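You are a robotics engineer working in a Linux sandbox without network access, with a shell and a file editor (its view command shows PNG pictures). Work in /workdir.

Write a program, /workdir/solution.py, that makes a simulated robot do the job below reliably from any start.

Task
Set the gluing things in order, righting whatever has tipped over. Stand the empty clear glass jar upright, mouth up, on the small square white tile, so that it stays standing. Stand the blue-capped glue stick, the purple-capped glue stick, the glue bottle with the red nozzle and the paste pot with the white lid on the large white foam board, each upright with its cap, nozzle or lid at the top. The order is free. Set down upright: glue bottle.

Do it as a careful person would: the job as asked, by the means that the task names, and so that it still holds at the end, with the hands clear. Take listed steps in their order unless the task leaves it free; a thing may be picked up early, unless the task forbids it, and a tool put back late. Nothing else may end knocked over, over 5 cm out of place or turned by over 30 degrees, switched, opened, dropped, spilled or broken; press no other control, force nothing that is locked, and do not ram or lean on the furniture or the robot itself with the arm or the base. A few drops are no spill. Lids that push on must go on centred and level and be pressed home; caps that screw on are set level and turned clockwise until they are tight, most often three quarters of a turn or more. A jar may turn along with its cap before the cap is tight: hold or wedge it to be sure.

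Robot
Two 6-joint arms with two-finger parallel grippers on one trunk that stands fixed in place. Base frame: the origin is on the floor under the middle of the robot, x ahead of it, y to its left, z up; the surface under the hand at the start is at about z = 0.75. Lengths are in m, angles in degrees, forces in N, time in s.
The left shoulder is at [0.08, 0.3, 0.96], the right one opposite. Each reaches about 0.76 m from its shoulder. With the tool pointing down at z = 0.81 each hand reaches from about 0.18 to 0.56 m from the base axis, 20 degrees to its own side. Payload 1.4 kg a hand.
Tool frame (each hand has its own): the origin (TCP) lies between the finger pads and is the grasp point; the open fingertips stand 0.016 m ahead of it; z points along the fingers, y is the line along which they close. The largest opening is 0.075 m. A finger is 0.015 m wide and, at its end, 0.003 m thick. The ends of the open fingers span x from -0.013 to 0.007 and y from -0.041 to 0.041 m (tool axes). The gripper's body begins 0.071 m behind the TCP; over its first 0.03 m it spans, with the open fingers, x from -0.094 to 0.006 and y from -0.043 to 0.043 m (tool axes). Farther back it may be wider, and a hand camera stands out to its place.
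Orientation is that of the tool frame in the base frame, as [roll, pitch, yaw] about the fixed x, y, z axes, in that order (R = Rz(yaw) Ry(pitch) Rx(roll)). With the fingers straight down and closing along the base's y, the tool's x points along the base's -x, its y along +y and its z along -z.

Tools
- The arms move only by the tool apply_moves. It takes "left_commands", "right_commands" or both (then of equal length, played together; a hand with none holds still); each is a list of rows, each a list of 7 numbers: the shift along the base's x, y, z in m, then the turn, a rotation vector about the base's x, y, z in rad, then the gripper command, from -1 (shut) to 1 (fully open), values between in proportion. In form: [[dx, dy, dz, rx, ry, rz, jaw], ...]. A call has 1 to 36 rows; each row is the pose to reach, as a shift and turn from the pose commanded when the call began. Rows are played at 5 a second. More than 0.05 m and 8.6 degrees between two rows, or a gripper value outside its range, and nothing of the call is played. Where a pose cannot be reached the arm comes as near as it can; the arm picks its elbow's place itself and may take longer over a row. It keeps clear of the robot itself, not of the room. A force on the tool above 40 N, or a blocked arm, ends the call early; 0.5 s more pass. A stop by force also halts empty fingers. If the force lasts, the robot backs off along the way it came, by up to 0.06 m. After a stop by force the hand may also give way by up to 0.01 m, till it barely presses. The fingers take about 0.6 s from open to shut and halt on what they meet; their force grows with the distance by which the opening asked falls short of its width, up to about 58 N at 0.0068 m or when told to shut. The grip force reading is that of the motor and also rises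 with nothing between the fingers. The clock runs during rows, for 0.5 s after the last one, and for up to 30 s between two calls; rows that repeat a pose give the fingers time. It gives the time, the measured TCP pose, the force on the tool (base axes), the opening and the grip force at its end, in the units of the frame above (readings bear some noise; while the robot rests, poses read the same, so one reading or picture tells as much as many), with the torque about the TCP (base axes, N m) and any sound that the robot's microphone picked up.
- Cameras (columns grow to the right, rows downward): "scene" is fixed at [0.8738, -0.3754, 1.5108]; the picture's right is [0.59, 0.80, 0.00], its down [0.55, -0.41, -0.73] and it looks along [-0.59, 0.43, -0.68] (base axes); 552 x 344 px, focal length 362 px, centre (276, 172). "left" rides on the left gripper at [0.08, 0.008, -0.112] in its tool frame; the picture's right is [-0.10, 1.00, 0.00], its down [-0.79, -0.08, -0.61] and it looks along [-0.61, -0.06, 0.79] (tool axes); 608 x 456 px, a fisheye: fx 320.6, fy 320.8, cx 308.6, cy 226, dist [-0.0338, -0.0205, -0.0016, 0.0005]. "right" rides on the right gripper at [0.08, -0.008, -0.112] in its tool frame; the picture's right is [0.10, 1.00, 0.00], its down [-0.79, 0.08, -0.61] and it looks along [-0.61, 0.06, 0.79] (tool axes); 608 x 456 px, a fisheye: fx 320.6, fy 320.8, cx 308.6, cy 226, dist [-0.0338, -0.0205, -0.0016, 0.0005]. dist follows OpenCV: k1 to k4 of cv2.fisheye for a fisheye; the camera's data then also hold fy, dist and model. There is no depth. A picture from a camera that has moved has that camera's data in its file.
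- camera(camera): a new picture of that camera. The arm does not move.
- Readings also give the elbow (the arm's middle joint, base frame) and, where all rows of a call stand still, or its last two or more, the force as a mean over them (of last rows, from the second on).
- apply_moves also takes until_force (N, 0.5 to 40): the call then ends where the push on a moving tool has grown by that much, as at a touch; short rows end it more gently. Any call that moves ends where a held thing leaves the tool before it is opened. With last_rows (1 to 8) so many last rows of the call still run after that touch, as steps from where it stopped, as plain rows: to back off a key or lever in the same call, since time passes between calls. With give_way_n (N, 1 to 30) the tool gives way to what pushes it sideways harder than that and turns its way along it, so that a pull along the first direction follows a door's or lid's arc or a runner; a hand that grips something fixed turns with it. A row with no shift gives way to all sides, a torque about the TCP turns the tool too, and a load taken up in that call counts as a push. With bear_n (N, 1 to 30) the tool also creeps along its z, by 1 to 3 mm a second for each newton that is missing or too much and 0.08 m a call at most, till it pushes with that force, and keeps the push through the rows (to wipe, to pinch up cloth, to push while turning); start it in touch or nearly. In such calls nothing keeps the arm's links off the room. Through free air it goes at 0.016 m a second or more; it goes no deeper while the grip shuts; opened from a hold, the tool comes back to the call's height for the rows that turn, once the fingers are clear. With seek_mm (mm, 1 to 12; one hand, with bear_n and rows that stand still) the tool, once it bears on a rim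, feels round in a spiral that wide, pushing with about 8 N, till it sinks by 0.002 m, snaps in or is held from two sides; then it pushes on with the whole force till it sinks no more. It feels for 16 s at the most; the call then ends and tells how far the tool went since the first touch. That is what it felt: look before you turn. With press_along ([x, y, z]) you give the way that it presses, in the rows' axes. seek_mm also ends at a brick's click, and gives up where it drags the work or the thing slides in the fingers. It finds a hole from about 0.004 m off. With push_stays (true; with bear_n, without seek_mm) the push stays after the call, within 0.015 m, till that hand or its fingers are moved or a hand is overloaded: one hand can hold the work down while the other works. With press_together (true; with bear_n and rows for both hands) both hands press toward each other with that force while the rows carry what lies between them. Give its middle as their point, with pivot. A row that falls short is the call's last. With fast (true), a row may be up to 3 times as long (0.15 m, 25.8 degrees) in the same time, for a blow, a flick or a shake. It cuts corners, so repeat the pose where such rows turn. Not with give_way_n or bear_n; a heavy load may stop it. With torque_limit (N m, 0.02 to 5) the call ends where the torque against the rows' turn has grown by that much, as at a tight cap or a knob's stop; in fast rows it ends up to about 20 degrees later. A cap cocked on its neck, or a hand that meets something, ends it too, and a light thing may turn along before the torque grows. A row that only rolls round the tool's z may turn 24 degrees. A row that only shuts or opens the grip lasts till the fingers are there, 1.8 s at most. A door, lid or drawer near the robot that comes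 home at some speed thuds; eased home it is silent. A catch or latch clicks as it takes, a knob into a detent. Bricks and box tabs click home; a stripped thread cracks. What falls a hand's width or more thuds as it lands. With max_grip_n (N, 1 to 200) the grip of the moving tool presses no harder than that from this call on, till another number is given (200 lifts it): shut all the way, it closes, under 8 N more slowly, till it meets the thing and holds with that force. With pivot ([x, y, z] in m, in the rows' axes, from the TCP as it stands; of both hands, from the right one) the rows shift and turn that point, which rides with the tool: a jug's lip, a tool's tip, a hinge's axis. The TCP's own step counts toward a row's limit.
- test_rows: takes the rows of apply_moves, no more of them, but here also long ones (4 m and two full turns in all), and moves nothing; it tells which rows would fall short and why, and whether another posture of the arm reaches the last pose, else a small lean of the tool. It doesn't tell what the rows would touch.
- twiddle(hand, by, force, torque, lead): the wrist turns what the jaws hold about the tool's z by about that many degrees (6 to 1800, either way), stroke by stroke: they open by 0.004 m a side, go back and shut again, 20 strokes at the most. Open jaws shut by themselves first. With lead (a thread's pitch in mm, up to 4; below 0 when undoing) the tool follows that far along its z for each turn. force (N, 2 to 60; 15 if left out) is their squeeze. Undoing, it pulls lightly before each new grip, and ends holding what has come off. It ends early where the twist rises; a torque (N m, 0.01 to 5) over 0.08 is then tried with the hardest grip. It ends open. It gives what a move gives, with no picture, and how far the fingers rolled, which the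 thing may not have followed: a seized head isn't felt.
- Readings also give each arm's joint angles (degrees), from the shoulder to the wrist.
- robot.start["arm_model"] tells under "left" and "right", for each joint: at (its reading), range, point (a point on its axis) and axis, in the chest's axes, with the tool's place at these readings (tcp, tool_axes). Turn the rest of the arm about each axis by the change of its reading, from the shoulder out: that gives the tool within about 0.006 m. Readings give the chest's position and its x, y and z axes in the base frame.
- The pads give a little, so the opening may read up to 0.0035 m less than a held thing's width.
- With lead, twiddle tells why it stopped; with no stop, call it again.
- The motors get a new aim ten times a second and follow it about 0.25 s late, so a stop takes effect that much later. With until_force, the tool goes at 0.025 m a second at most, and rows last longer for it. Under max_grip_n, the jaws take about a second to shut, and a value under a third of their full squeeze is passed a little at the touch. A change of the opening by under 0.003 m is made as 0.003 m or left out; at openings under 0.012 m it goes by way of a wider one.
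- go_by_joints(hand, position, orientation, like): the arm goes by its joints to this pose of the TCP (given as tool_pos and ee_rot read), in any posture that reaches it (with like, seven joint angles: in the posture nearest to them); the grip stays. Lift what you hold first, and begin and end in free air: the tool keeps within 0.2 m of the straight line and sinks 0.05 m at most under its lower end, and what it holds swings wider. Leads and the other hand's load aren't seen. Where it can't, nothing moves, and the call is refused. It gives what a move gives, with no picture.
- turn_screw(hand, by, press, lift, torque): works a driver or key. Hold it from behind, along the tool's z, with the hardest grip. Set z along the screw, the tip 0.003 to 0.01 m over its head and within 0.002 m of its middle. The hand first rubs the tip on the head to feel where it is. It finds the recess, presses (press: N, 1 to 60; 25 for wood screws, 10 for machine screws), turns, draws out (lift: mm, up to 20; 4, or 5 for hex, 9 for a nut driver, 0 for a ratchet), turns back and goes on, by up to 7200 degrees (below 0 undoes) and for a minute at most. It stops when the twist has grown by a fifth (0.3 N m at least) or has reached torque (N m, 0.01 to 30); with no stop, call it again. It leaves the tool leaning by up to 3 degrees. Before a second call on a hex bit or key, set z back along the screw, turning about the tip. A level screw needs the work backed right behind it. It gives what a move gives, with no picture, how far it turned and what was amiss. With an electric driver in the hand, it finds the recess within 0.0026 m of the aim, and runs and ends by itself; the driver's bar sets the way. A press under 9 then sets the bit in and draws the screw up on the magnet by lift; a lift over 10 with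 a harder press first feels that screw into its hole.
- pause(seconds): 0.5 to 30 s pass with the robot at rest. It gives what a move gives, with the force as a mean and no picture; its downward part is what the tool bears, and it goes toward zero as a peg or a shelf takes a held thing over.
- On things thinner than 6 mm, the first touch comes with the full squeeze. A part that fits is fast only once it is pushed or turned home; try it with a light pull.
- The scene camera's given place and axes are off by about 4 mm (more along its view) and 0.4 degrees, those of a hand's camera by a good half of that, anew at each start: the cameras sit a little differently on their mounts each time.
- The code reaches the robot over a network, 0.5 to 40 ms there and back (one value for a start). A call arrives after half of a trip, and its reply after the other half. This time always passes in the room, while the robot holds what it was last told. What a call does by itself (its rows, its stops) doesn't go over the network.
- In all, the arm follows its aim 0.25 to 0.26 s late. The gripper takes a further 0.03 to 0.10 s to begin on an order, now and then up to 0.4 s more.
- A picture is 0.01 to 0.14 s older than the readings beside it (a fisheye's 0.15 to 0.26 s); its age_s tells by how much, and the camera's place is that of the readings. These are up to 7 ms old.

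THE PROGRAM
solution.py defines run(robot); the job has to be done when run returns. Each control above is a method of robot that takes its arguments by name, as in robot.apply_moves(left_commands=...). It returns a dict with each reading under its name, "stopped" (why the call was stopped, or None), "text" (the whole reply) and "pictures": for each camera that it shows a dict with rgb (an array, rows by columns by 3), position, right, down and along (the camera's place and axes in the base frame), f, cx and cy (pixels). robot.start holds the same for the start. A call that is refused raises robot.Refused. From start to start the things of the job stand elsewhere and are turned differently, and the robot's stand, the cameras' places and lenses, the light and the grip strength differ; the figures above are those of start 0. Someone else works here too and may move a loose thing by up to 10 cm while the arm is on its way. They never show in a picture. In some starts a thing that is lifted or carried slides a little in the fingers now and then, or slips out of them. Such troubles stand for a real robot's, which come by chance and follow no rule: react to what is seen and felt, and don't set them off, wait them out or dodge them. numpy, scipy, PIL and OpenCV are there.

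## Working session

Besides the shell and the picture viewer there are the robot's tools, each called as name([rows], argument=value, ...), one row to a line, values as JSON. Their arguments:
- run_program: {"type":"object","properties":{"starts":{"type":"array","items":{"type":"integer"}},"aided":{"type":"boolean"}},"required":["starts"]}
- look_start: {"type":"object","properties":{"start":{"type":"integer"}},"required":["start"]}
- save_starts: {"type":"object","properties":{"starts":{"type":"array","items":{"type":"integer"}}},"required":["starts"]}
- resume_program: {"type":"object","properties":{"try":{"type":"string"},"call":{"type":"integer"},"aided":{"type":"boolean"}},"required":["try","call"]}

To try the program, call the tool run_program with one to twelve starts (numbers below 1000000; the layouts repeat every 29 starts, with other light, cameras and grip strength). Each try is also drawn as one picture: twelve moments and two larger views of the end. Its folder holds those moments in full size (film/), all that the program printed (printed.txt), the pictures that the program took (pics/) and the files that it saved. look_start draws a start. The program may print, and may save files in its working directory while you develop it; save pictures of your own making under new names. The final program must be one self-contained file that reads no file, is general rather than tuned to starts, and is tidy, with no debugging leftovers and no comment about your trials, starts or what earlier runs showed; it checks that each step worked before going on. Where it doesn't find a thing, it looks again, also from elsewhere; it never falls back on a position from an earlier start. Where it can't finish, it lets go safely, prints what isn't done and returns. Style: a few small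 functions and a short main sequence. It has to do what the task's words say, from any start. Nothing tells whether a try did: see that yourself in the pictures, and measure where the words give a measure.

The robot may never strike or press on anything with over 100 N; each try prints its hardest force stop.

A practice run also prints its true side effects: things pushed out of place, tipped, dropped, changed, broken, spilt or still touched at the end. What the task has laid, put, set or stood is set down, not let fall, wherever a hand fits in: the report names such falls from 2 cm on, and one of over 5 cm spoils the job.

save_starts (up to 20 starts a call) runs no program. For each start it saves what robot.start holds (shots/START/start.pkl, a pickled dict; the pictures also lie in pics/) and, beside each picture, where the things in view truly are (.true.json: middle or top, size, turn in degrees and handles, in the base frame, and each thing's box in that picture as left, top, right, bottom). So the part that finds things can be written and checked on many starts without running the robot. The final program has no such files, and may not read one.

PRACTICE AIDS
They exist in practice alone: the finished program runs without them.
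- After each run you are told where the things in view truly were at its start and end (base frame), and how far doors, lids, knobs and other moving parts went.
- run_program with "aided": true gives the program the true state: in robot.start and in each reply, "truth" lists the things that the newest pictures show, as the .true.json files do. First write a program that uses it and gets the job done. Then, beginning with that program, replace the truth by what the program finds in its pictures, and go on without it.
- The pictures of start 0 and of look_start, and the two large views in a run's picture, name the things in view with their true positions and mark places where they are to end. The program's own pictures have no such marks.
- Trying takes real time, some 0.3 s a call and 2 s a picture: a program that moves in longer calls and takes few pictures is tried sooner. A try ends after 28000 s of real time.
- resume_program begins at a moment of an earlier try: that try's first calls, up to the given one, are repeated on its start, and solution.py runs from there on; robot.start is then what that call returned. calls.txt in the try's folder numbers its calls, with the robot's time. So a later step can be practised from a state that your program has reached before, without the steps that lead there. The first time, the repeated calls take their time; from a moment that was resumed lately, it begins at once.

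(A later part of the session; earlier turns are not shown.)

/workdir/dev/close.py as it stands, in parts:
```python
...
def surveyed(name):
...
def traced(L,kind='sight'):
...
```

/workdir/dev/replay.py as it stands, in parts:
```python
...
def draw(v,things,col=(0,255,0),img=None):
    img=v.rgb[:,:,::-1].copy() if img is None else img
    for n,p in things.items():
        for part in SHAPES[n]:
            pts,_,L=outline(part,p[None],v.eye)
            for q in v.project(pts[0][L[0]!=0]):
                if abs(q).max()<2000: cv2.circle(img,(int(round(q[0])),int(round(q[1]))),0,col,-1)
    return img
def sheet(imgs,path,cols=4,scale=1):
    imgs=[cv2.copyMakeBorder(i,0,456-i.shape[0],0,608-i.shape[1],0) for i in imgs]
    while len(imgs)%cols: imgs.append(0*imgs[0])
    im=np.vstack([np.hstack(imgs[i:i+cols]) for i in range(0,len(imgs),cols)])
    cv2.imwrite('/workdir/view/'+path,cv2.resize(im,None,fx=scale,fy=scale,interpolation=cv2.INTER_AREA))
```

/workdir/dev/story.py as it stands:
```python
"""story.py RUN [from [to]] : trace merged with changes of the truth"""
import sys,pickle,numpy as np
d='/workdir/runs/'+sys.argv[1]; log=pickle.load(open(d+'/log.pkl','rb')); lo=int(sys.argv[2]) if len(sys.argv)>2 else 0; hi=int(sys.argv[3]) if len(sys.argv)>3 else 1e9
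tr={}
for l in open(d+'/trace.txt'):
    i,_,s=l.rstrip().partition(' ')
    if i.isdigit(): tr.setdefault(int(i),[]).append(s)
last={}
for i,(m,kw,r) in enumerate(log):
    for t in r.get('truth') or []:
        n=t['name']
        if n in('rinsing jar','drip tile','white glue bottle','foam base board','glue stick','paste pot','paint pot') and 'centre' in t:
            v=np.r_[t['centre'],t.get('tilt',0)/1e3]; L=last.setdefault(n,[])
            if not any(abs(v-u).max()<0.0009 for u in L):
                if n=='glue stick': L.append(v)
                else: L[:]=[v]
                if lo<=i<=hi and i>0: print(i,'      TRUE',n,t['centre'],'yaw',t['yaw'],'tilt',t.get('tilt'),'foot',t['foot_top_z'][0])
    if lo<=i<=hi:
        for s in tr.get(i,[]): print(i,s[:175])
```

```bash
cd /workdir/dev; python rep.py 013 | grep -v settles | cut -c1-900; cat > vs.py <<'E'
"""vs.py RUN:call,call RUN:call : sights with the traced pose drawn"""
from close import *
im=[]
for a in sys.argv[1:]:
    run,ids=a.split(':'); ids=list(map(int,ids.split(','))); L,b,views=surveyed(run)
    for i in ids:
        v=[v for v in views if v.i<=i][-1]; S=[(n,P[-1]) for j,n,P in traced(L) if j==i]; img=draw(v,dict(S[:1])); cv2.putText(img,run[9:]+' '+str(i),(60,30),0,1,(0,255,255),2); im.append(img)
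sheet(im,'c.png',min(len(im),4 if len(im)>6 else 3),0.8 if len(im)>6 else 0.9)
E
```

```text
013_start1 46:blue/R2 83:purp/R3 127:past/R4 166:bott/R2 202:jar/L12 250:jar/L4
   low 46:mouth 0.2963, 58:blue 0.37, 95:purp 0.33, 192:boar 0.34, 207:Sjar 0.53, 212:jar 0.36, 218:mouth 0.3103, 267:mouth 0.2082
   held 148:past 3mm 0.59/-0.06, 284:jar 0mm 0.36/0.26, 287:jar 2mm 0.38/0.13
013_start10 47:blue/R2 85:purp/R2 119:past/R4 161:bott/R2 201:jar/L12 [223 STOP stopped in row 6 (left hand): the held thing left the tool; the c] [230 TROUBLE stopped in row 6 (left hand): the held thing left the tool; th] 245:jar/L12 289:jar/L5
   low 175:bott 0.38, 190:boar 0.36, 219:jar 0.40
   held 311:jar 0mm 0.26/0.16, 318:jar 0mm 0.38/0.28
013_start11 44:blue/R2 90:purp/R2 [102 TROUBLE the purple stick is not where it was expected] 116:purp/R2 160:past/L4 198:bott/L2 232:jar/L12 271:jar/R4 [279 TROUBLE the jar is not where it was expected] 306:jar/R4 [319 TROUBLE the jar is not where it was expected] 346:jar/R4
   low 62:blue 0.28, 101:purp 0.18, 176:past 0.32, 198:past 0.42, 276:Sjar* 0.42, 278:jar 0.20, 310:Sjar 0.43, 312:jar 0.32, 318:jar 0.22, 350:Sjar* 0.49, 352:jar 0.32, 355:jar 0.34, 358:jar 0.38, 385:tile 0.26, 395:jar 0.34
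013_start13 46:blue/R2 90:purp/R2 133:past/R4 168:bott/R2 214:jar/L12 261:jar/L5 [264 TROUBLE the jar has moved] 281:jar/L5 [287 TROUBLE the jar is not where it was expected] 304:jar/L5
   low 264:Sjar* 0.68, 281:Sjar* 0.72, 281:mouth -0.5501, 284:Sjar* 0.56, 286:jar 0.08, 304:Sjar* 0.61, 304:mouth -0.3364, 309:jar 0.34, 312:jar 0.29, 317:jar 0.35, 358:jar 0.31
   held 330:jar 0mm 0.37/0.27
013_start14 45:blue/R2 82:purp/R2 119:past/R4 164:bott/L1 202:jar/L11 242:jar/L4 [315 TROUBLE found no clear way] [345 TROUBLE found no clear way]
   low 253:mouth 0.4512
013_start15 45:blue/R2 [60 TROUBLE the blue stick is not where it was expected] 75:blue/R2 110:purp/R2 147:past/R4 [161 TROUBLE the paste pot is not where it was expected] 187:past/R4 [199 TROUBLE the paste pot is not where it was expected] 224:bott/R2 263:jar/L11 303:jar/R5 360:past/R5 [382 TROUBLE the fingers don't hold the paste pot well] 407:past/R5
   low 59:blue 0.23, 88:blue 0.29, 160:past 0.18, 198:past 0.20, 233:bott 0.31, 236:bott 0.42, 276:jar 0.32, 322:mouth 0.4923
```

```bash
cd /workdir/dev; python story.py 013_start13 255 310 | grep -v 'settle\|lower\|search [bpt]' | cut -c1-160; python story.py 013_start14 300 346 | grep -v 'settle\|lower\|search' | cut -c1-160;  python story.py 013_start15 368 384 | grep -v 'settle\|lower\|search' | cut -c1-160; python vs.py 013_start11:101,278,318,385 013_start15:59,160,198,233 013_start13:264,286,312,358
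```

```text
255       TRUE rinsing jar [0.404, 0.269, 0.783] yaw -16.0 tilt 91 foot 0.749
257       TRUE rinsing jar [0.404, 0.269, 0.782] yaw -16.0 tilt 91 foot 0.749
258       TRUE rinsing jar [0.403, 0.269, 0.782] yaw -16.0 tilt 91 foot 0.749
261 sight jar (0.3896 0.2314 0.7830 h75.0 t90.0 l0) (0.3874 0.2319 0.7840 h72.8 t90.0 l0) 0.5139
261 plan jar left 4.622 (0.4022 0.2796 0.7830 h72.8 t215.0 l0) (0.4697 0.0807 0.8060 h-60.0 t125.0 l0)
264 search jar True 2 (0.4067 0.3911 0.7500 h-0.0 t-0.0 l-0) [ 0.46  0.23  0.68 -0.06  0.15 -0.02  0.17  0.39  0.03]
264 TROUBLE the jar has moved
281 search jar True 6 (0.4104 0.3155 0.7830 h254.8 t90.0 l-0) [0.22 0.19 0.08 0.11 0.06 0.71 0.72 0.37 0.27]
281 mouth -0.5501
281 plan jar left 4.57 (0.4004 0.2789 0.7830 h74.8 t215.0 l0) (0.4697 0.0807 0.8060 h-60.0 t125.0 l0)
282       TRUE rinsing jar [0.385, 0.176, 0.783] yaw -12.0 tilt 90 foot 0.743
284 search jar True 5 (0.3875 0.2181 0.7830 h254.9 t90.0 l0) [ 0.17  0.39  0.36  0.09 -0.    0.56  0.35  0.3   0.33]
286 sight jar (0.3873 0.2306 0.7830 h74.8 t90.0 l0) (0.3831 0.2291 0.7832 h71.1 t90.0 l0) 0.07976
287 TROUBLE the jar is not where it was expected
304 search jar True 5 (0.3893 0.2217 0.7830 h261.3 t90.0 l0) [0.14 0.25 0.19 0.12 0.13 0.61 0.56 0.39 0.4 ]
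304 mouth -0.3364
304 plan jar left 4.7 (0.3836 0.1842 0.7830 h81.3 t215.0 l0) (0.4697 0.0807 0.8060 h-60.0 t125.0 l0)
307 search jar True 0 (0.3717 0.1347 0.7830 h256.7 t-90.0 l0) [0.56 0.22 0.17 0.18 0.23 0.46 0.06 0.04 0.24]
309 sight jar (0.3760 0.1348 0.7830 h81.3 t90.0 l0) (0.3735 0.1337 0.7795 h77.8 t90.0 l0) 0.3415
315 TROUBLE found no clear way
345 TROUBLE found no clear way
369 sight paste pot (0.3867 -0.0591 0.7500 h15.0 t-0.0 l-0) (0.3873 -0.0576 0.7491 h15.0 t-0.0 l-0) 0.6257
372 sight paste pot (0.3873 -0.0576 0.7500 h15.0 t-0.0 l-0) (0.3883 -0.0577 0.7487 h15.0 t-0.0 l-0) 0.5229
373       TRUE paste pot [0.388, -0.056, 0.775] yaw -88.0 tilt 0 foot 0.75
373 grip paste pot 0.0438
382 TROUBLE the fingers don't hold the paste pot well
```

View /workdir/view/c.png

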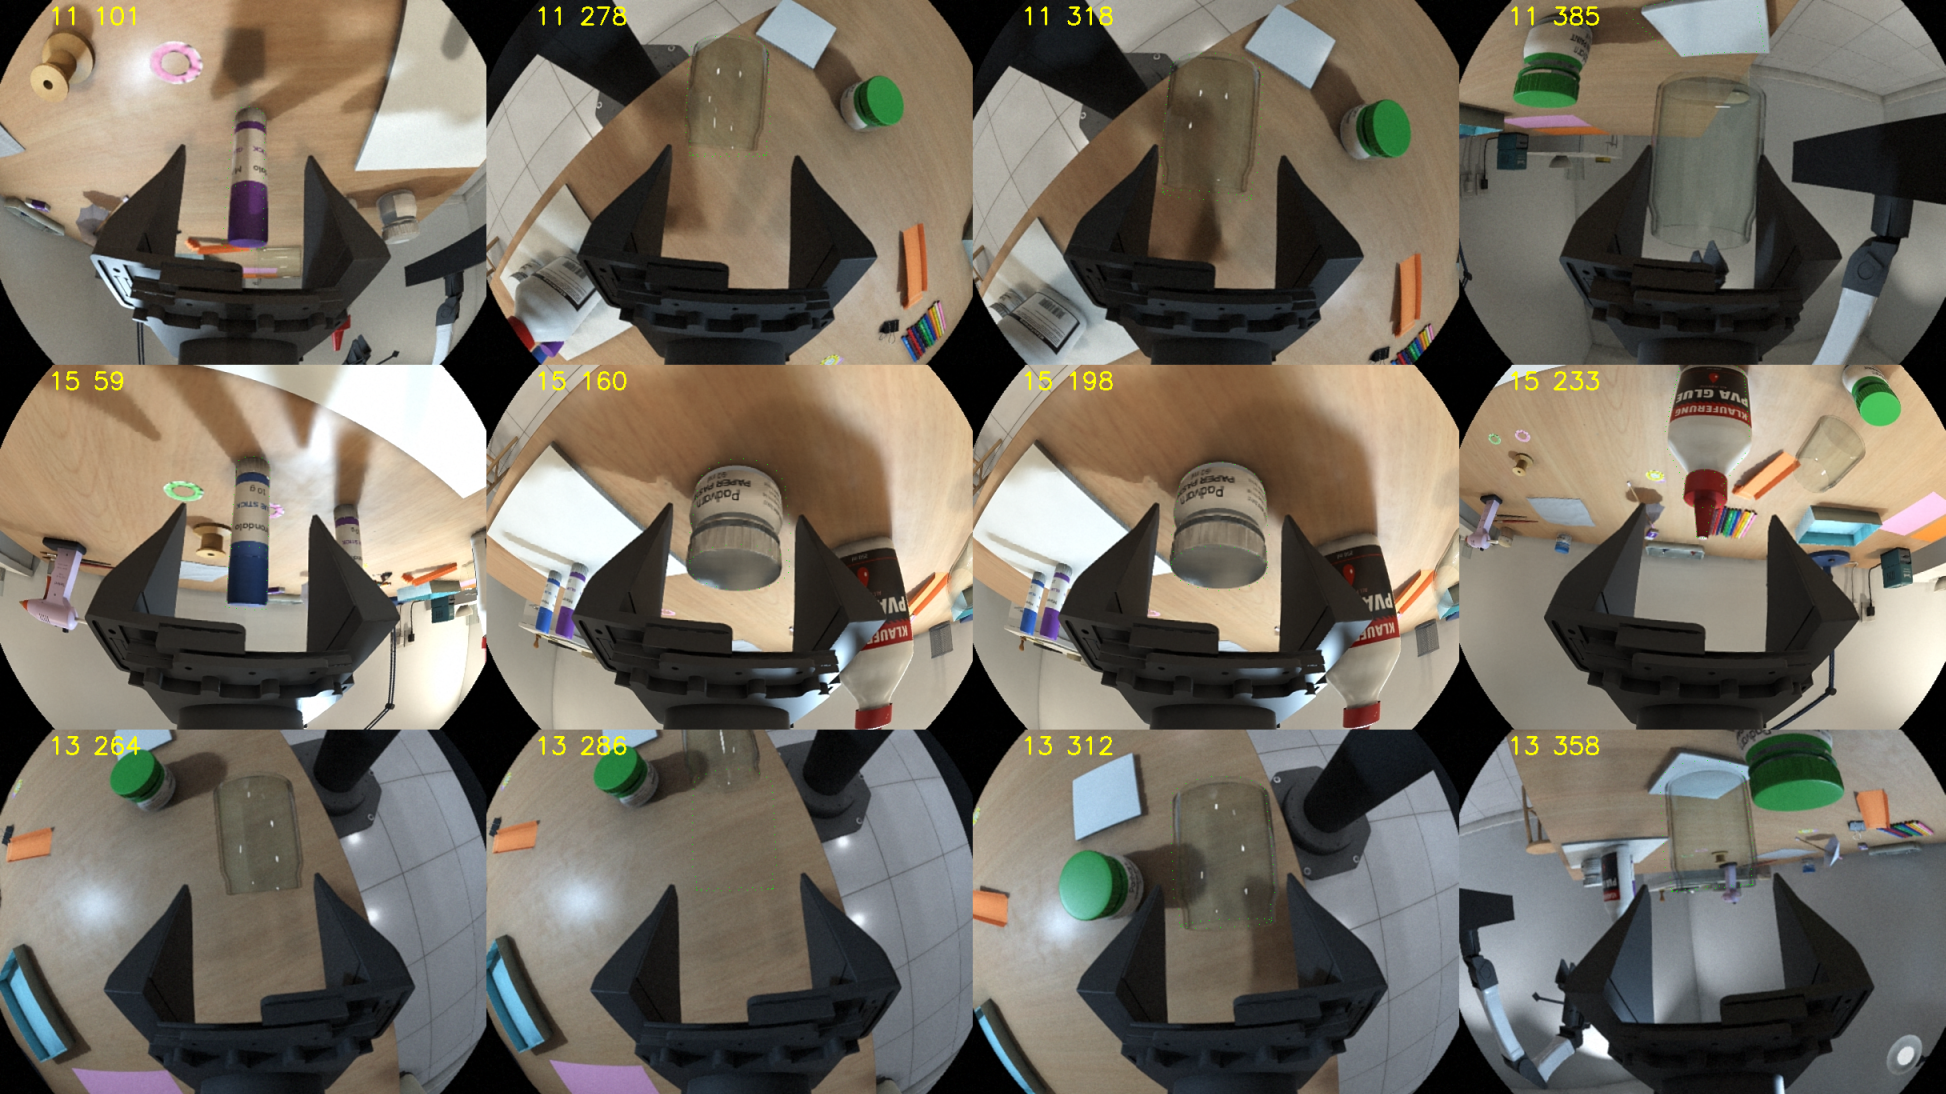

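```bash
cd /workdir/dev; ls; wc -l p*.py
```

```text
all.py
build.sh
calls.py
carve.py
carve2.py
close.py
colour.py
common.py
core.py
edit.py
errmodel.py
fric.py
fric2.py
kin.py
lay.py
look.py
mock.py
old
p1_geometry.py
p2_vision.py
p3_plan.py
p4_find.py
p5_job.py
perview.pkl
pics.py
posefit.py
rep.py
replay.py
rscore.py
selfcal.py
sets.py
shapes.py
slides.py
story.py
t1.py
t2.py
t3.py
t4.py
t5.py
tail.py
tcal.py
tclose.py
tconf.py
tfind.py
tjar.py
tlens.py
tmaps.py
tmodel.py
tmodel2.py
tmouth.py
tper.py
tplan.py
tracer.py
tscore.py
tsearch.py
tsight.py
tslide.py
tsupp.py
ttips.py
tzoom.py
vcase.py
vclose.py
vs.py
  324 p1_geometry.py
  246 p2_vision.py
  221 p3_plan.py
  135 p4_find.py
  274 p5_job.py
    6 pics.py
   45 posefit.py
 1251 total
```

```bash
cd /workdir/dev; cat p5_job.py
```

```text
# ---------------------------------------------------------------- the job

SOUGHT = ("board", "bottle", "blue stick", "purple stick", "tile", "paste pot", "paint pot", "jar")
FOUND = (0.55, 0.55, 0.46, 0.4)      # the least likeness at which a thing counts as found, look after look
STILL_THERE = 0.25  # and at which it counts as being where it was expected
UNCHANGED = 0.2     # the least match of a held thing with its last picture
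STAGE = 0.35        # the longest way that a thing is carried without a look at it
GRIP_FORCE = 25
GUARD = 25          # the rise in force that stops the hand near a thing
STANDING = [0.01, 0.01, 0.002, FIXED, FIXED, FIXED]
LYING = [0.01, 0.01, 0.002, 0.05, FIXED, FIXED]


class Bench:
    """The robot with its two arms and what it knows of the table."""

    def __init__(self, robot):
        self.robot, self.world, self.scene_error = robot, World(), np.zeros(6)
        self.things, self.setbacks = self.world.things, dict.fromkeys(JOBS, 0)
        self.arms = [Arm(robot, "left"), Arm(robot, "right")]

    def look(self, arm=None):
        """A view from an arm's camera, or from the scene camera."""
        reply = self.robot.pause(seconds=0.5)
        for each in self.arms:
            each.note(reply)
        camera = arm.side if arm else "scene"
        view = View(self.robot.camera(camera=camera)["pictures"][camera], arm, self.arms)
        if not arm:
            view.place(self.scene_error)
        return view

    def park(self, arm):
        goal = np.array([0.28, 0.56 * arm.sign, 1.02, 0.5 * arm.sign, 155 * DEG, 0])
        if stride(goal - arm.pose) > 0.04:
            travel(self.world, arm, goal)

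    def look_round(self, arm, aims):
        """Views from an arm's camera, high above all things: for each (point, count), that many of the point."""
        views, unknown = [], World()
        for point, count in aims:
            for pose in lookouts(unknown, arm, point, count):
                travel(unknown, arm, pose)
                views.append(self.look(arm))
        self.park(arm)
        return views

    def look_at(self, points):
        """Views of some points from above, by the cameras that can get there."""
        return [view for arm in self.arms for view in self.look_round(
            arm, [(point, 2 + (point[1] * arm.sign > 0)) for point in points if point[1] * arm.sign > -0.15])]

    def look_over(self, x):
        """Views along the whole width of the table."""
        return [view for arm in self.arms for view in self.look_round(
            arm, [(spot, 1) for spot in grid(x, np.array([0.05, 0.22, 0.4]) * arm.sign, TABLE)])]

    def find(self, name, views):
        """Find a thing in the views. While in doubt, add views of its last place and then of the whole table."""
        known = name in self.things
        for again, enough in enumerate(FOUND):
            near = known and again < 2
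            if again:
                views += self.look_at([middle(self.things[name])]) if near else self.look_over(0.25 + 0.1 * again)
                calibrate(views, self.arms, dict(self.things), (12, 6, 3), 0.5 * DEG)
            pose, score = search(self.world, views, name, near)
            if score > enough:
                self.things[name] = mouth_first(views, name, pose)
                return
        self.things.pop(name, None)
        print(f"The {name} was not found.")

    def survey(self):
        """Look the table over with all cameras, calibrate the arms on the way, and find the things."""
        for arm in self.arms:
            arm.move(arm.pose + [0, 0, 0.12, 0, -20 * DEG, 0], 0.15)
            self.park(arm)
        views = [self.look()]
        self.find("board", views)
        if "board" not in self.things:
            raise Trouble("the arms can't be calibrated without the board")
        for arm in self.arms:
            own = self.look_round(arm, [(self.things["board"][:3], 3), (np.array([0.48, 0.22 * arm.sign, TABLE]), 2)])
            arm.camera += camera_shift(own)
            views += own
        calibrate(views, self.arms, self.things, (40, 25, 12, 6, 3))
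        for names in SOUGHT[1:5], SOUGHT[5:]:
            for name in names:
                self.find(name, views)
            calibrate(views, self.arms, self.things, (6, 3, 2))
        self.scene_error = views[0].error
        map_table(self.world, views)

    def review(self, points):
        """Look at some places anew from above, and find the things round them again."""
        for arm in self.arms:
            self.park(arm)
        views = [self.look()] + self.look_at(points)
        calibrate(views, self.arms, dict(self.things), (12, 6, 3), 0.5 * DEG)
        for name in SOUGHT:
            if name not in self.things or np.linalg.norm(points - middle(self.things[name]), axis=1).min() < 0.16:
                self.find(name, views)
        map_table(self.world, views)

    def confirm(self, name, views, guess):
        """A thing's pose as close views show it, if it rests where it is expected."""
        views = [view.covering(self.things, but=name) for view in views]
        pose = refit(views, name, guess, (14, 7, 3), STANDING if is_upright(guess) and name in JOBS else LYING)
        score = likeness(views[-1:], name, pose[None], unseen=0.35)[0]
        trace("sight", name, guess, pose, score)
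        if score < STILL_THERE - 0.02 * self.setbacks.get(name, 0) or stride(pose - guess) > 0.03:
            raise Trouble(f"the {name} is not where it was expected")
        return pose

    def close_in(self, plan):
        """Bring the open fingers round a thing, looking on the way; gives its pose."""
        arm, name, pose, views = plan.arm, plan.name, plan.source, []
        for back in (HOVER / 2, 0, 0):
            views.append(self.look(arm))
            pose = self.confirm(name, views, np.r_[pose[:2], plan.source[2], pose[3:]])
            goal = shifted(hand_for(pose, plan.tilt, plan.grip), -back)
            if stride(goal - arm.pose) > 0.015:
                arm.move(goal, until_force=GUARD)
            arm.settle(goal)
        if not self.setbacks[name] and mouth_first(views, name, pose) is not pose:
            raise Trouble(f"the {name} seems to lie the other way round")
        return pose

    def take(self, plan):
        """Go up to a thing, see that it is still there, and grip it."""
        arm, name, hover = plan.arm, plan.name, shifted(hand_for(plan.source, plan.tilt, plan.grip), -HOVER)
        travel(self.world, arm, hover)
        seen, score = search(self.world, [self.look(arm)], name, near=True)
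        if score > FOUND[0] + 0.1 * self.setbacks[name] and np.linalg.norm(middle(seen) - middle(plan.source)) > 0.02:
            self.things[name] = seen
            raise Trouble(f"the {name} has moved")
        try:
            pose = self.close_in(plan)
        except Trouble:
            arm.move(hover)
            raise
        arm.set_jaw(-1.0, max_grip_n=GRIP_FORCE)
        trace("grip", name, arm.opening)
        hand, across = arm.pose, frame(arm.pose)[:, 1]
        self.things[name] = np.r_[pose[:3] + across * dot(across, hand[:3] - pose[:3]), hand[3], pose[4], hand[5]]

    def convey(self, plan, way):
        """Move the hand along a way, and with it the thing that it holds."""
        hand = plan.arm.pose
        try:
            plan.arm.follow(way, 0.08)
            plan.arm.settle(way[-1])
        finally:
            self.things[plan.name] = carried(self.things[plan.name], hand, plan.arm.pose)

    def hand_over(self, plan, target):
        """The hand's pose at which the thing in it hangs over a target."""
        return carried(plan.arm.pose, self.things[plan.name], shifted(target, up=LIFT))

    def carry(self, plan, target):
        """Take a held thing to hang over a target, in stages, after each making up for any slide in the fingers."""
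        arm, name, view = plan.arm, plan.name, self.look(plan.arm)
        for _ in range(16):
            if abs(arm.opening - plan.grip.width) > 0.006:
                raise Trouble(f"the fingers don't hold the {name} well")
            pose, goal = self.things[name], self.hand_over(plan, target)
            if stride(goal - arm.pose) < 0.015:
                return view
            lack = TABLE + LIFT - to_world(pose, skin(name))[:, 2].min()
            way = np.array([arm.pose, shifted(arm.pose, up=lack)]) if lack > 0.012 else route(self.world, arm, goal, name)
            self.convey(plan, way[progress(way) <= progress(way)[-1] / np.ceil(progress(way)[-1] / STAGE)])
            earlier, view = view, self.look(arm)
            drop, match = slide(name, pose, earlier, view)
            if match < UNCHANGED - 0.07 * self.setbacks[name]:
                raise Trouble(f"the {name} has shifted in the fingers")
            self.things[name] = shifted(self.things[name], up=-drop)
            trace("held", name, self.things[name], arm.opening * 1e3)
        raise Trouble(f"the {name} does not get to its place")

    def aim(self, plan, view):
        """The plan's target, corrected by a close view of the support."""
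        if not plan.final:
            return plan.target
        support = JOBS[plan.name].support
        target = carried(plan.target, self.things[support], self.confirm(support, [view], self.things[support]))
        return np.r_[target[:2], plan.target[2:]]

    def set_down(self, arm, above, drop):
        """Lower the hand from a pose, after `drop` in small steps, till the thing in it stands, and open it."""
        stalled = 0
        try:
            arm.settle(above)
            arm.move(shifted(above, up=-drop), 0.03, until_force=GUARD)
            while stalled < 2 and arm.pose[2] > above[2] - LIFT - 0.02:
                height = arm.pose[2]
                arm.pass_through([np.r_[above[:2], height - 0.003, above[3:]]] * 2)
                stalled = stalled + 1 if height - arm.pose[2] < 0.001 else 0
                trace("lower", (arm.pose - above)[:3] * 1e3)
        except Trouble as touch:
            print(f"Letting go early, since {touch}")
        arm.set_jaw(1.0)

    def give_up(self, plan):
        """Set down on the spot what the fingers may still hold, and take the hand straight up."""
        arm = plan.arm
        arm.set_jaw(-1.0)
        if arm.holding:
            self.set_down(arm, arm.pose, 0)
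        self.things[plan.name] = self.world.at_rest(plan.name, self.things[plan.name])
        arm.move(shifted(arm.pose, up=0.07))
        arm.set_jaw(1.0)

    def transfer(self, name):
        """Move a thing to its goal, or to where it can be gripped better."""
        plan = plan_move(self.world, self.arms, name)
        trace("plan", plan.name, plan.arm.side, plan.cost, hand_for(plan.source, plan.tilt, plan.grip), hand_for(plan.target, plan.tilt, plan.grip))
        if plan.cost >= BLOCKED:
            raise Trouble(f"no hand can get at the {name}")
        arm = plan.arm
        self.park(self.arms[1 - self.arms.index(arm)])
        self.take(plan)
        try:
            above = self.hand_over(plan, self.aim(plan, self.carry(plan, plan.target)))
        except Trouble:
            self.give_up(plan)
            raise
        self.things[name] = plan.target
        self.set_down(arm, above, LIFT - 0.01)
        arm.move(shifted(arm.pose, -HOVER, 0.005))
        seen = self.confirm(name, [self.look(arm)], plan.target)
        if not plan.final:
            self.things[name] = np.r_[seen[:2], plan.target[2], seen[3:]]

    def is_done(self, name):
        support, pose = JOBS[name].support, self.things.get(name)
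        return (pose is not None and support in self.things and is_upright(pose)
                and self.world.depth_on(support, pose) > SHAPES[name][-1].foot - 0.006)

    def work(self):
        """Move things till all are seen to be in place; what gives trouble is looked at anew and tried later."""
        doubtful, checked = [], False
        for _ in range(36):
            left = [name for name in sorted(JOBS, key=lambda name: self.setbacks[name] // 2) if self.setbacks[name] < 7
                    and name in self.things and JOBS[name].support in self.things and not self.is_done(name)]
            if checked and not left:
                return
            try:
                if doubtful or not left:
                    names, doubtful = doubtful or SUPPORTS, []
                    self.review(np.array([middle(self.things[name]) for name in names if name in self.things]))
                    checked = names == SUPPORTS
                else:
                    doubtful, checked = left[:1], False
                    self.transfer(left[0])
                    doubtful = []
            except Trouble as trouble:
                print(f"Looking again, since {trouble}.")
                trace("TROUBLE", trouble)
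                for name in doubtful:
                    self.setbacks[name] += 1


def run(robot):
    bench = Bench(robot)
    try:
        bench.survey()
        bench.work()
        for arm in bench.arms:
            bench.park(arm)
    except Trouble as trouble:
        print(f"Stopping, since {trouble}.")
    left = [name for name in JOBS if not bench.is_done(name)]
    print("Not done: " + ", ".join(left) if left else "All things stand in their places.")
```

```bash
cd /workdir/dev; cat p1_geometry.py
```

```text
"""Stand the glass jar on the tile and the four glue things on the foam board.

A pose is (x, y, z, heading, tilt, lean): the frame is turned by tilt about y, by lean about x,
then by heading about z. A thing's origin is the middle of its foot, so tilt 0 is upright.
A hand that points straight down has tilt pi.
"""
from collections import namedtuple

import cv2
import numpy as np
from scipy.ndimage import map_coordinates
from scipy.spatial.transform import Rotation

TABLE = 0.75
UP = np.array([0.0, 0.0, 1.0])
DEG = np.pi / 180
RNG = np.random.default_rng(0)


class Trouble(Exception):
    """A step did not work as planned."""


# ---------------------------------------------------------------- things

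# A part is a frustum about the thing's z. `rims` tells which of its ends show as edges.
Part = namedtuple("Part", "low high foot head colour rims flat power", defaults=((1, 1), 1, 2))
SHAPES = {
    "board": [Part(0.005, 0.005, 0.12, 0.12, "white", flat=0.17 / 0.24, power=60)],
    "tile": [Part(0.006, 0.006, 0.035, 0.035, "white", power=60)],
    "bottle": [Part(0.134, 0.148, 0.014, 0.014, "red"),
               Part(0.150, 0.175, 0.006, 0.003, "red", (0, 1)),
               Part(0.098, 0.134, 0.033, 0.014, "solid", (0, 0), 0.72, 2.4),
               Part(0.002, 0.098, 0.033, 0.033, "solid", (1, 0), 0.64, 3)],
    "blue stick": [Part(0.054, 0.083, 0.010, 0.010, "blue"),
                   Part(0.0, 0.054, 0.010, 0.010, "solid", (1, 0))],
    "purple stick": [Part(0.054, 0.083, 0.010, 0.010, "purple"),
                     Part(0.0, 0.054, 0.010, 0.010, "solid", (1, 0))],
    "paint pot": [Part(0.041, 0.053, 0.024, 0.024, "green"),
                  Part(0.001, 0.037, 0.026, 0.026, "solid", (1, 0))],
    "paste pot": [Part(0.053, 0.053, 0.024, 0.024, "white"),
                  Part(0.041, 0.053, 0.024, 0.024, "solid", (0, 0)),
                  Part(0.001, 0.037, 0.026, 0.026, "solid", (1, 0))],
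    "jar": [Part(0.001, 0.073, 0.033, 0.033, "glass", (1, 0)),
            Part(0.075, 0.088, 0.030, 0.030, "glass", (0, 1))],
}
SUPPORTS = ("board", "tile")

# Where a thing goes, and how it may be gripped when upright and when lying. A grip tells the
# distance from the foot, how far the axis lies beyond the TCP, and the width between the fingers.
Grip = namedtuple("Grip", "height depth width")
Job = namedtuple("Job", "support spot upright lying")
JOBS = {
    "blue stick": Job("board", (0.035, -0.075), [Grip(0.043, 0, 0.020)], [Grip(0.045, 0.012, 0.020)]),
    "purple stick": Job("board", (0.035, -0.005), [Grip(0.043, 0, 0.020)], [Grip(0.045, 0.012, 0.020)]),
    "paste pot": Job("board", (-0.035, -0.01), [Grip(0.028, 0, 0.052)], [Grip(0.028, 0, 0.052)]),
    "bottle": Job("board", (0.0, 0.07), [Grip(0.150, 0, 0.028)], [Grip(0.075, 0.006, 0.066)]),
    "jar": Job("tile", (0, 0), [Grip(0.055, 0, 0.066)],
               [Grip(0.05, 0, 0.066), Grip(0.04, 0.008, 0.066), Grip(0.02, 0.005, 0.066)]),
}


def unit(v):
    return v / (np.linalg.norm(v, axis=-1, keepdims=True) + 1e-12)


def dot(a, b):
    return (a * b).sum(-1)


def wrap(angle):
    return (angle + np.pi) % (2 * np.pi) - np.pi


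def grid(*values):
    """All combinations of the values, one a row."""
    return np.stack(np.meshgrid(*values, indexing="ij"), -1).reshape(-1, len(values)).astype(float)


def poses_at(places, headings=0.0, tilts=0.0, leans=0.0):
    """The poses at each of the places with each combination of the angles."""
    places, angles = np.atleast_2d(places), grid(headings, tilts, leans)
    return np.c_[np.repeat(places, len(angles), 0), np.tile(angles, (len(places), 1))]


def frame(pose):
    """The axes of poses, as matrix columns."""
    angles = np.moveaxis(pose[..., 3:], -1, 0)
    (ch, ct, cl), (sh, st, sl) = np.cos(angles), np.sin(angles)
    rows = [ch * ct - sh * sl * st, -sh * cl, ch * st + sh * sl * ct,
            sh * ct + ch * sl * st, ch * cl, sh * st - ch * sl * ct, -cl * st, sl, cl * ct]
    return np.stack(rows, -1).reshape(pose.shape[:-1] + (3, 3))


def to_world(pose, points):
    return pose[..., None, :3] + points @ frame(pose).swapaxes(-1, -2)


def shifted(pose, along=0.0, up=0.0):
    """Poses moved along their own z and upward."""
    moved = np.array(pose)
    moved[..., :3] += along * frame(pose)[..., 2] + up * UP
    return moved


def middle(pose):
    """About the middle of a thing."""
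    return shifted(pose, 0.044)[:3]


def carried(pose, old, new):
    """Where a pose goes that rides on a frame of the same heading and lean as this moves from old to new."""
    place = new[:3] + frame(new) @ frame(old).T @ (pose[:3] - old[:3])
    return np.r_[place, pose[3:] + wrap(new[3:] - old[3:])]


def stride(steps):
    """The length of changes of pose, a radian counting as 0.35 m."""
    return np.linalg.norm(steps * [1, 1, 1, 0.35, 0.35, 0.35], axis=-1)


def progress(way):
    """How far along a row of poses each of them lies."""
    return np.r_[0, np.cumsum(stride(np.diff(way, axis=0)))]


def is_upright(pose):
    return np.cos(pose[4]) > 0.9


def lying_height(name):
    return max(part.foot * part.flat for part in SHAPES[name])


def distance_to(name, pose, points):
    """Signed distance from points to a thing, each part taken as round."""
    local = (points - pose[:3]) @ frame(pose)
    radial, z, nearest = np.hypot(local[..., 0], local[..., 1]), local[..., 2], np.inf
    for part in SHAPES[name]:
        out = radial - np.interp(z, [part.low, part.high], [part.foot, part.head])
        over = np.maximum(part.low - z, z - part.high)
        gap = np.hypot(out.clip(0), over.clip(0)) + np.maximum(out, over).clip(None, 0)
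        nearest = np.minimum(nearest, gap)
    return nearest


def ring(part, end, angles):
    """Points on a part's foot (end 0) or head (end 1)."""
    c, s = np.cos(angles), np.sin(angles)
    radius = (part.foot, part.head)[end] * (abs(c) ** part.power + abs(s) ** part.power) ** (-1 / part.power)
    return np.stack([radius * c * part.flat, radius * s, 0 * c + (part.low, part.high)[end]], -1)


def rims(part):
    angles = np.linspace(0, 2 * np.pi, 96 if part.power > 9 else 16, endpoint=False)
    return np.vstack([ring(part, end, angles) for end in (0, 1)])


def skin(name):
    """A few points on a thing's surface, in its own frame."""
    return np.vstack([rims(part) for part in SHAPES[name]])


# ---------------------------------------------------------------- arms

UPPER_ARM, FOREARM = 0.264, 0.2522
FRICTION = np.array([0.2, 0.5, 0.35, 0.25, 0.38, 0.28]) * DEG       # how far each joint trails its command
CAMERA = np.array([0.08, 0.0, -0.112])
FINGERTIPS = np.array([[0.0057, -0.0395, 0.016], [0.0057, 0.0395, 0.016]])
# The open hand as balls (x, y, z, radius) in the tool frame.
FINGER = np.array([[2, 39.5, 12, 5], [-8, 39.5, 12, 5], [0, 42, -3, 7], [-16, 42, -3, 7],
                   [-2, 46, -20, 9], [-26, 46, -20, 9], [-4, 50, -40, 12], [-26, 50, -40, 12],
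                   [-48, 50, -44, 12], [-4, 50, -60, 12], [-32, 50, -60, 12], [-60, 50, -58, 12],
                   [-86, 50, -58, 12]]) / 1000
PALM = np.vstack([grid([-12, -44, -76], [-25, 0, 25], [-72], [17]),
                  grid([-44], [0], [-100, -133, -166], [35]),
                  grid([5, 30, 55], [0], [-115], [12]), [[88, 0, -120, 24]]]) / 1000
HAND = np.vstack([PALM, FINGER, FINGER * [1, -1, 1, 1]])


def linkage(sign, tcp, axes):
    """The six joints' places and axes at tool poses, and the angle left to the nearest limit."""
    tool_x, tool_z = axes[..., 0], axes[..., 2]
    wrist = tcp - 0.0436 * tool_x - 0.1665 * tool_z
    base = np.array([0.06, 0.3 * sign, 0.96]) + 0 * wrist
    out = unit((wrist - base) * [1, 1, 0])
    across = np.cross(UP, out)
    link = unit(tool_z - dot(tool_z, across)[..., None] * across)
    hinge = np.cross(link, across)
    shoulder, knuckle = base + 0.02 * out, wrist - 0.074 * link
    span = knuckle - shoulder
    cosine = (dot(span, span) - UPPER_ARM ** 2 - FOREARM ** 2) / (2 * UPPER_ARM * FOREARM)
    bend = np.arccos(cosine.clip(-1, 1))
    lean = (np.arctan2(dot(span, out), span[..., 2])
            - np.arctan2(FOREARM * np.sin(bend), UPPER_ARM + FOREARM * np.cos(bend)))
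    elbow = shoulder + UPPER_ARM * (np.sin(lean)[..., None] * out + np.cos(lean)[..., None] * UP)
    nod = wrap(np.arctan2(dot(link, out), link[..., 2]) - lean - bend - 13.8 * DEG)
    swing = np.arcsin(dot(tool_z, across).clip(-1, 1))
    roll = np.arccos(dot(hinge, -tool_x).clip(-1, 1))
    slack = np.min([bend - 15 * DEG, 155 * DEG - bend, lean + 60 * DEG, 88 * DEG - abs(nod),
                    75 * DEG - abs(swing), 118 * DEG - roll, out[..., 0] + 0.1], axis=0)
    places = np.stack([base, shoulder, elbow, knuckle, wrist, wrist], -2)
    return places, np.stack([UP + 0 * out, across, across, across, hinge, tool_z], -2), slack


def joint_slopes(sign, tcp, axes, point):
    """How a point on the tool shifts, and the tool turns, with each joint (a column each)."""
    places, joint_axes, _ = linkage(sign, tcp, axes)
    return np.c_[np.cross(joint_axes, point - places), joint_axes].T


def change(old, new):
    """The shift and the turn from one (place, axes) to another."""
    return np.r_[new[0] - old[0], Rotation.from_matrix(new[1] @ old[1].T).as_rotvec()]


def changed(tool, step):
    return tool[0] + step[:3], Rotation.from_rotvec(step[3:]).as_matrix() @ tool[1]


def arm_balls(sign, poses):
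    """Centres and radii of balls that cover hand, wrist and forearm."""
    places, axes, _ = linkage(sign, poses[..., :3], frame(poses))
    elbow, knuckle, wrist = places[..., 2, :], places[..., 3, :], places[..., 4, :]
    links = [wrist + 0.045 * axes[..., 4, :]] + [knuckle + u * (elbow - knuckle) for u in (0, 0.2, 0.4, 0.6)]
    centres = np.concatenate([to_world(poses, HAND[:, :3]), np.stack(links, -2)], -2)
    return centres, np.r_[HAND[:, 3], [0.048] * len(links)]


class Arm:
    """One arm, moved in true poses.

    `offsets` holds what its joint readings are off by, `lead` how far each joint's command is ahead of it.
    """

    def __init__(self, robot, side):
        self.robot, self.side, self.sign = robot, side, 1 if side == "left" else -1
        self.offsets, self.lead, self.jaw = np.zeros(6), np.zeros(6), 1.0
        self.note(robot.start)
        self.camera = (robot.start["pictures"][side]["position"] - self.tool[0]) @ self.tool[1]

    def note(self, reply):
        axes = Rotation.from_euler("xyz", reply[self.side + "_ee_rot"], degrees=True).as_matrix()
        self.tool = np.array(reply[self.side + "_tool_pos"]), axes
        self.opening = reply[self.side + "_opening"]

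    def corrected(self, tcp, axes):
        """The tool's true place and axes for read ones."""
        places, joint_axes, _ = linkage(self.sign, tcp, axes)
        for place, axis, offset in zip(places[::-1], joint_axes[::-1], self.offsets[::-1]):
            turn = Rotation.from_rotvec(offset * axis).as_matrix()
            tcp, axes = place + turn @ (tcp - place), turn @ axes
        return tcp, axes

    def as_read(self, pose):
        """What the readings will say when the hand is truly at a pose."""
        tool = wanted = pose[:3], frame(pose)
        for _ in range(3):
            tool = changed(tool, change(self.corrected(*tool), wanted))
        return tool

    @property
    def pose(self):
        tcp, axes = self.corrected(*self.tool)
        heading, lean, tilt = Rotation.from_matrix(axes).as_euler("ZXY")
        return np.r_[tcp, heading, tilt % (2 * np.pi), lean]

    def play(self, steps, **options):
        rows = [[*map(float, step), self.jaw] for step in steps]
        try:
            reply = self.robot.apply_moves(**{self.side + "_commands": rows}, **options)
        except self.robot.Refused as refusal:
            raise Trouble(refusal) from refusal
        self.note(reply)
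        return reply["stopped"]

    def pass_through(self, poses, eagerness=3.0, **options):
        """One call with a row for each pose, each joint led by what friction holds it back."""
        tool, steps = self.tool, []
        commanded = changed(tool, joint_slopes(self.sign, *tool, tool[0]) @ self.lead)
        for pose in poses:
            last, tool = tool, self.as_read(pose)
            slopes = joint_slopes(self.sign, *tool, tool[0])
            turns = np.linalg.solve(slopes, change(last, tool))
            self.lead = (self.lead + eagerness * turns).clip(-FRICTION, FRICTION)
            steps.append(change(commanded, changed(tool, slopes @ self.lead)))
        stopped = self.play(steps, **options)
        self.lead = (self.lead + np.linalg.solve(slopes, change(self.tool, tool))).clip(-FRICTION, FRICTION)
        if stopped:
            raise Trouble(stopped)

    def follow(self, way, speed, **options):
        """Go along a row of poses, easing in and out."""
        covered = progress(way)
        count = int(7.5 * covered[-1] / speed) + 2
        eased = covered[-1] * (1 - np.cos(np.linspace(0, np.pi, count + 1)[1:])) / 2
        poses = np.column_stack([np.interp(eased, covered, values) for values in way.T])
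        for some in np.array_split(poses, (count + 35) // 36):
            self.pass_through(some, **options)

    def move(self, goal, speed=0.05, **options):
        self.follow(np.array([self.pose, goal]), speed, **options)

    def settle(self, goal, tolerance=0.0015):
        """Take out what is left between the hand and a pose."""
        for _ in range(5):
            shift, turn = change(self.tool, self.as_read(goal)).reshape(2, 3) @ self.tool[1]
            miss = np.linalg.norm([shift * [0.7, 1, 0.5], turn * 0.06])
            trace("settle", miss * 1e3)
            if not tolerance < miss < (0.04 if self.holding else 0.02):
                break
            self.pass_through([goal] * 3, eagerness=0.7)
        if miss > 0.01:
            raise Trouble("the hand fell short of its pose")

    def set_jaw(self, value, **options):
        self.jaw = value
        self.play(np.zeros((5, 6)), **options)

    @property
    def holding(self):
        return self.jaw < 0 and self.opening > 0.008
```

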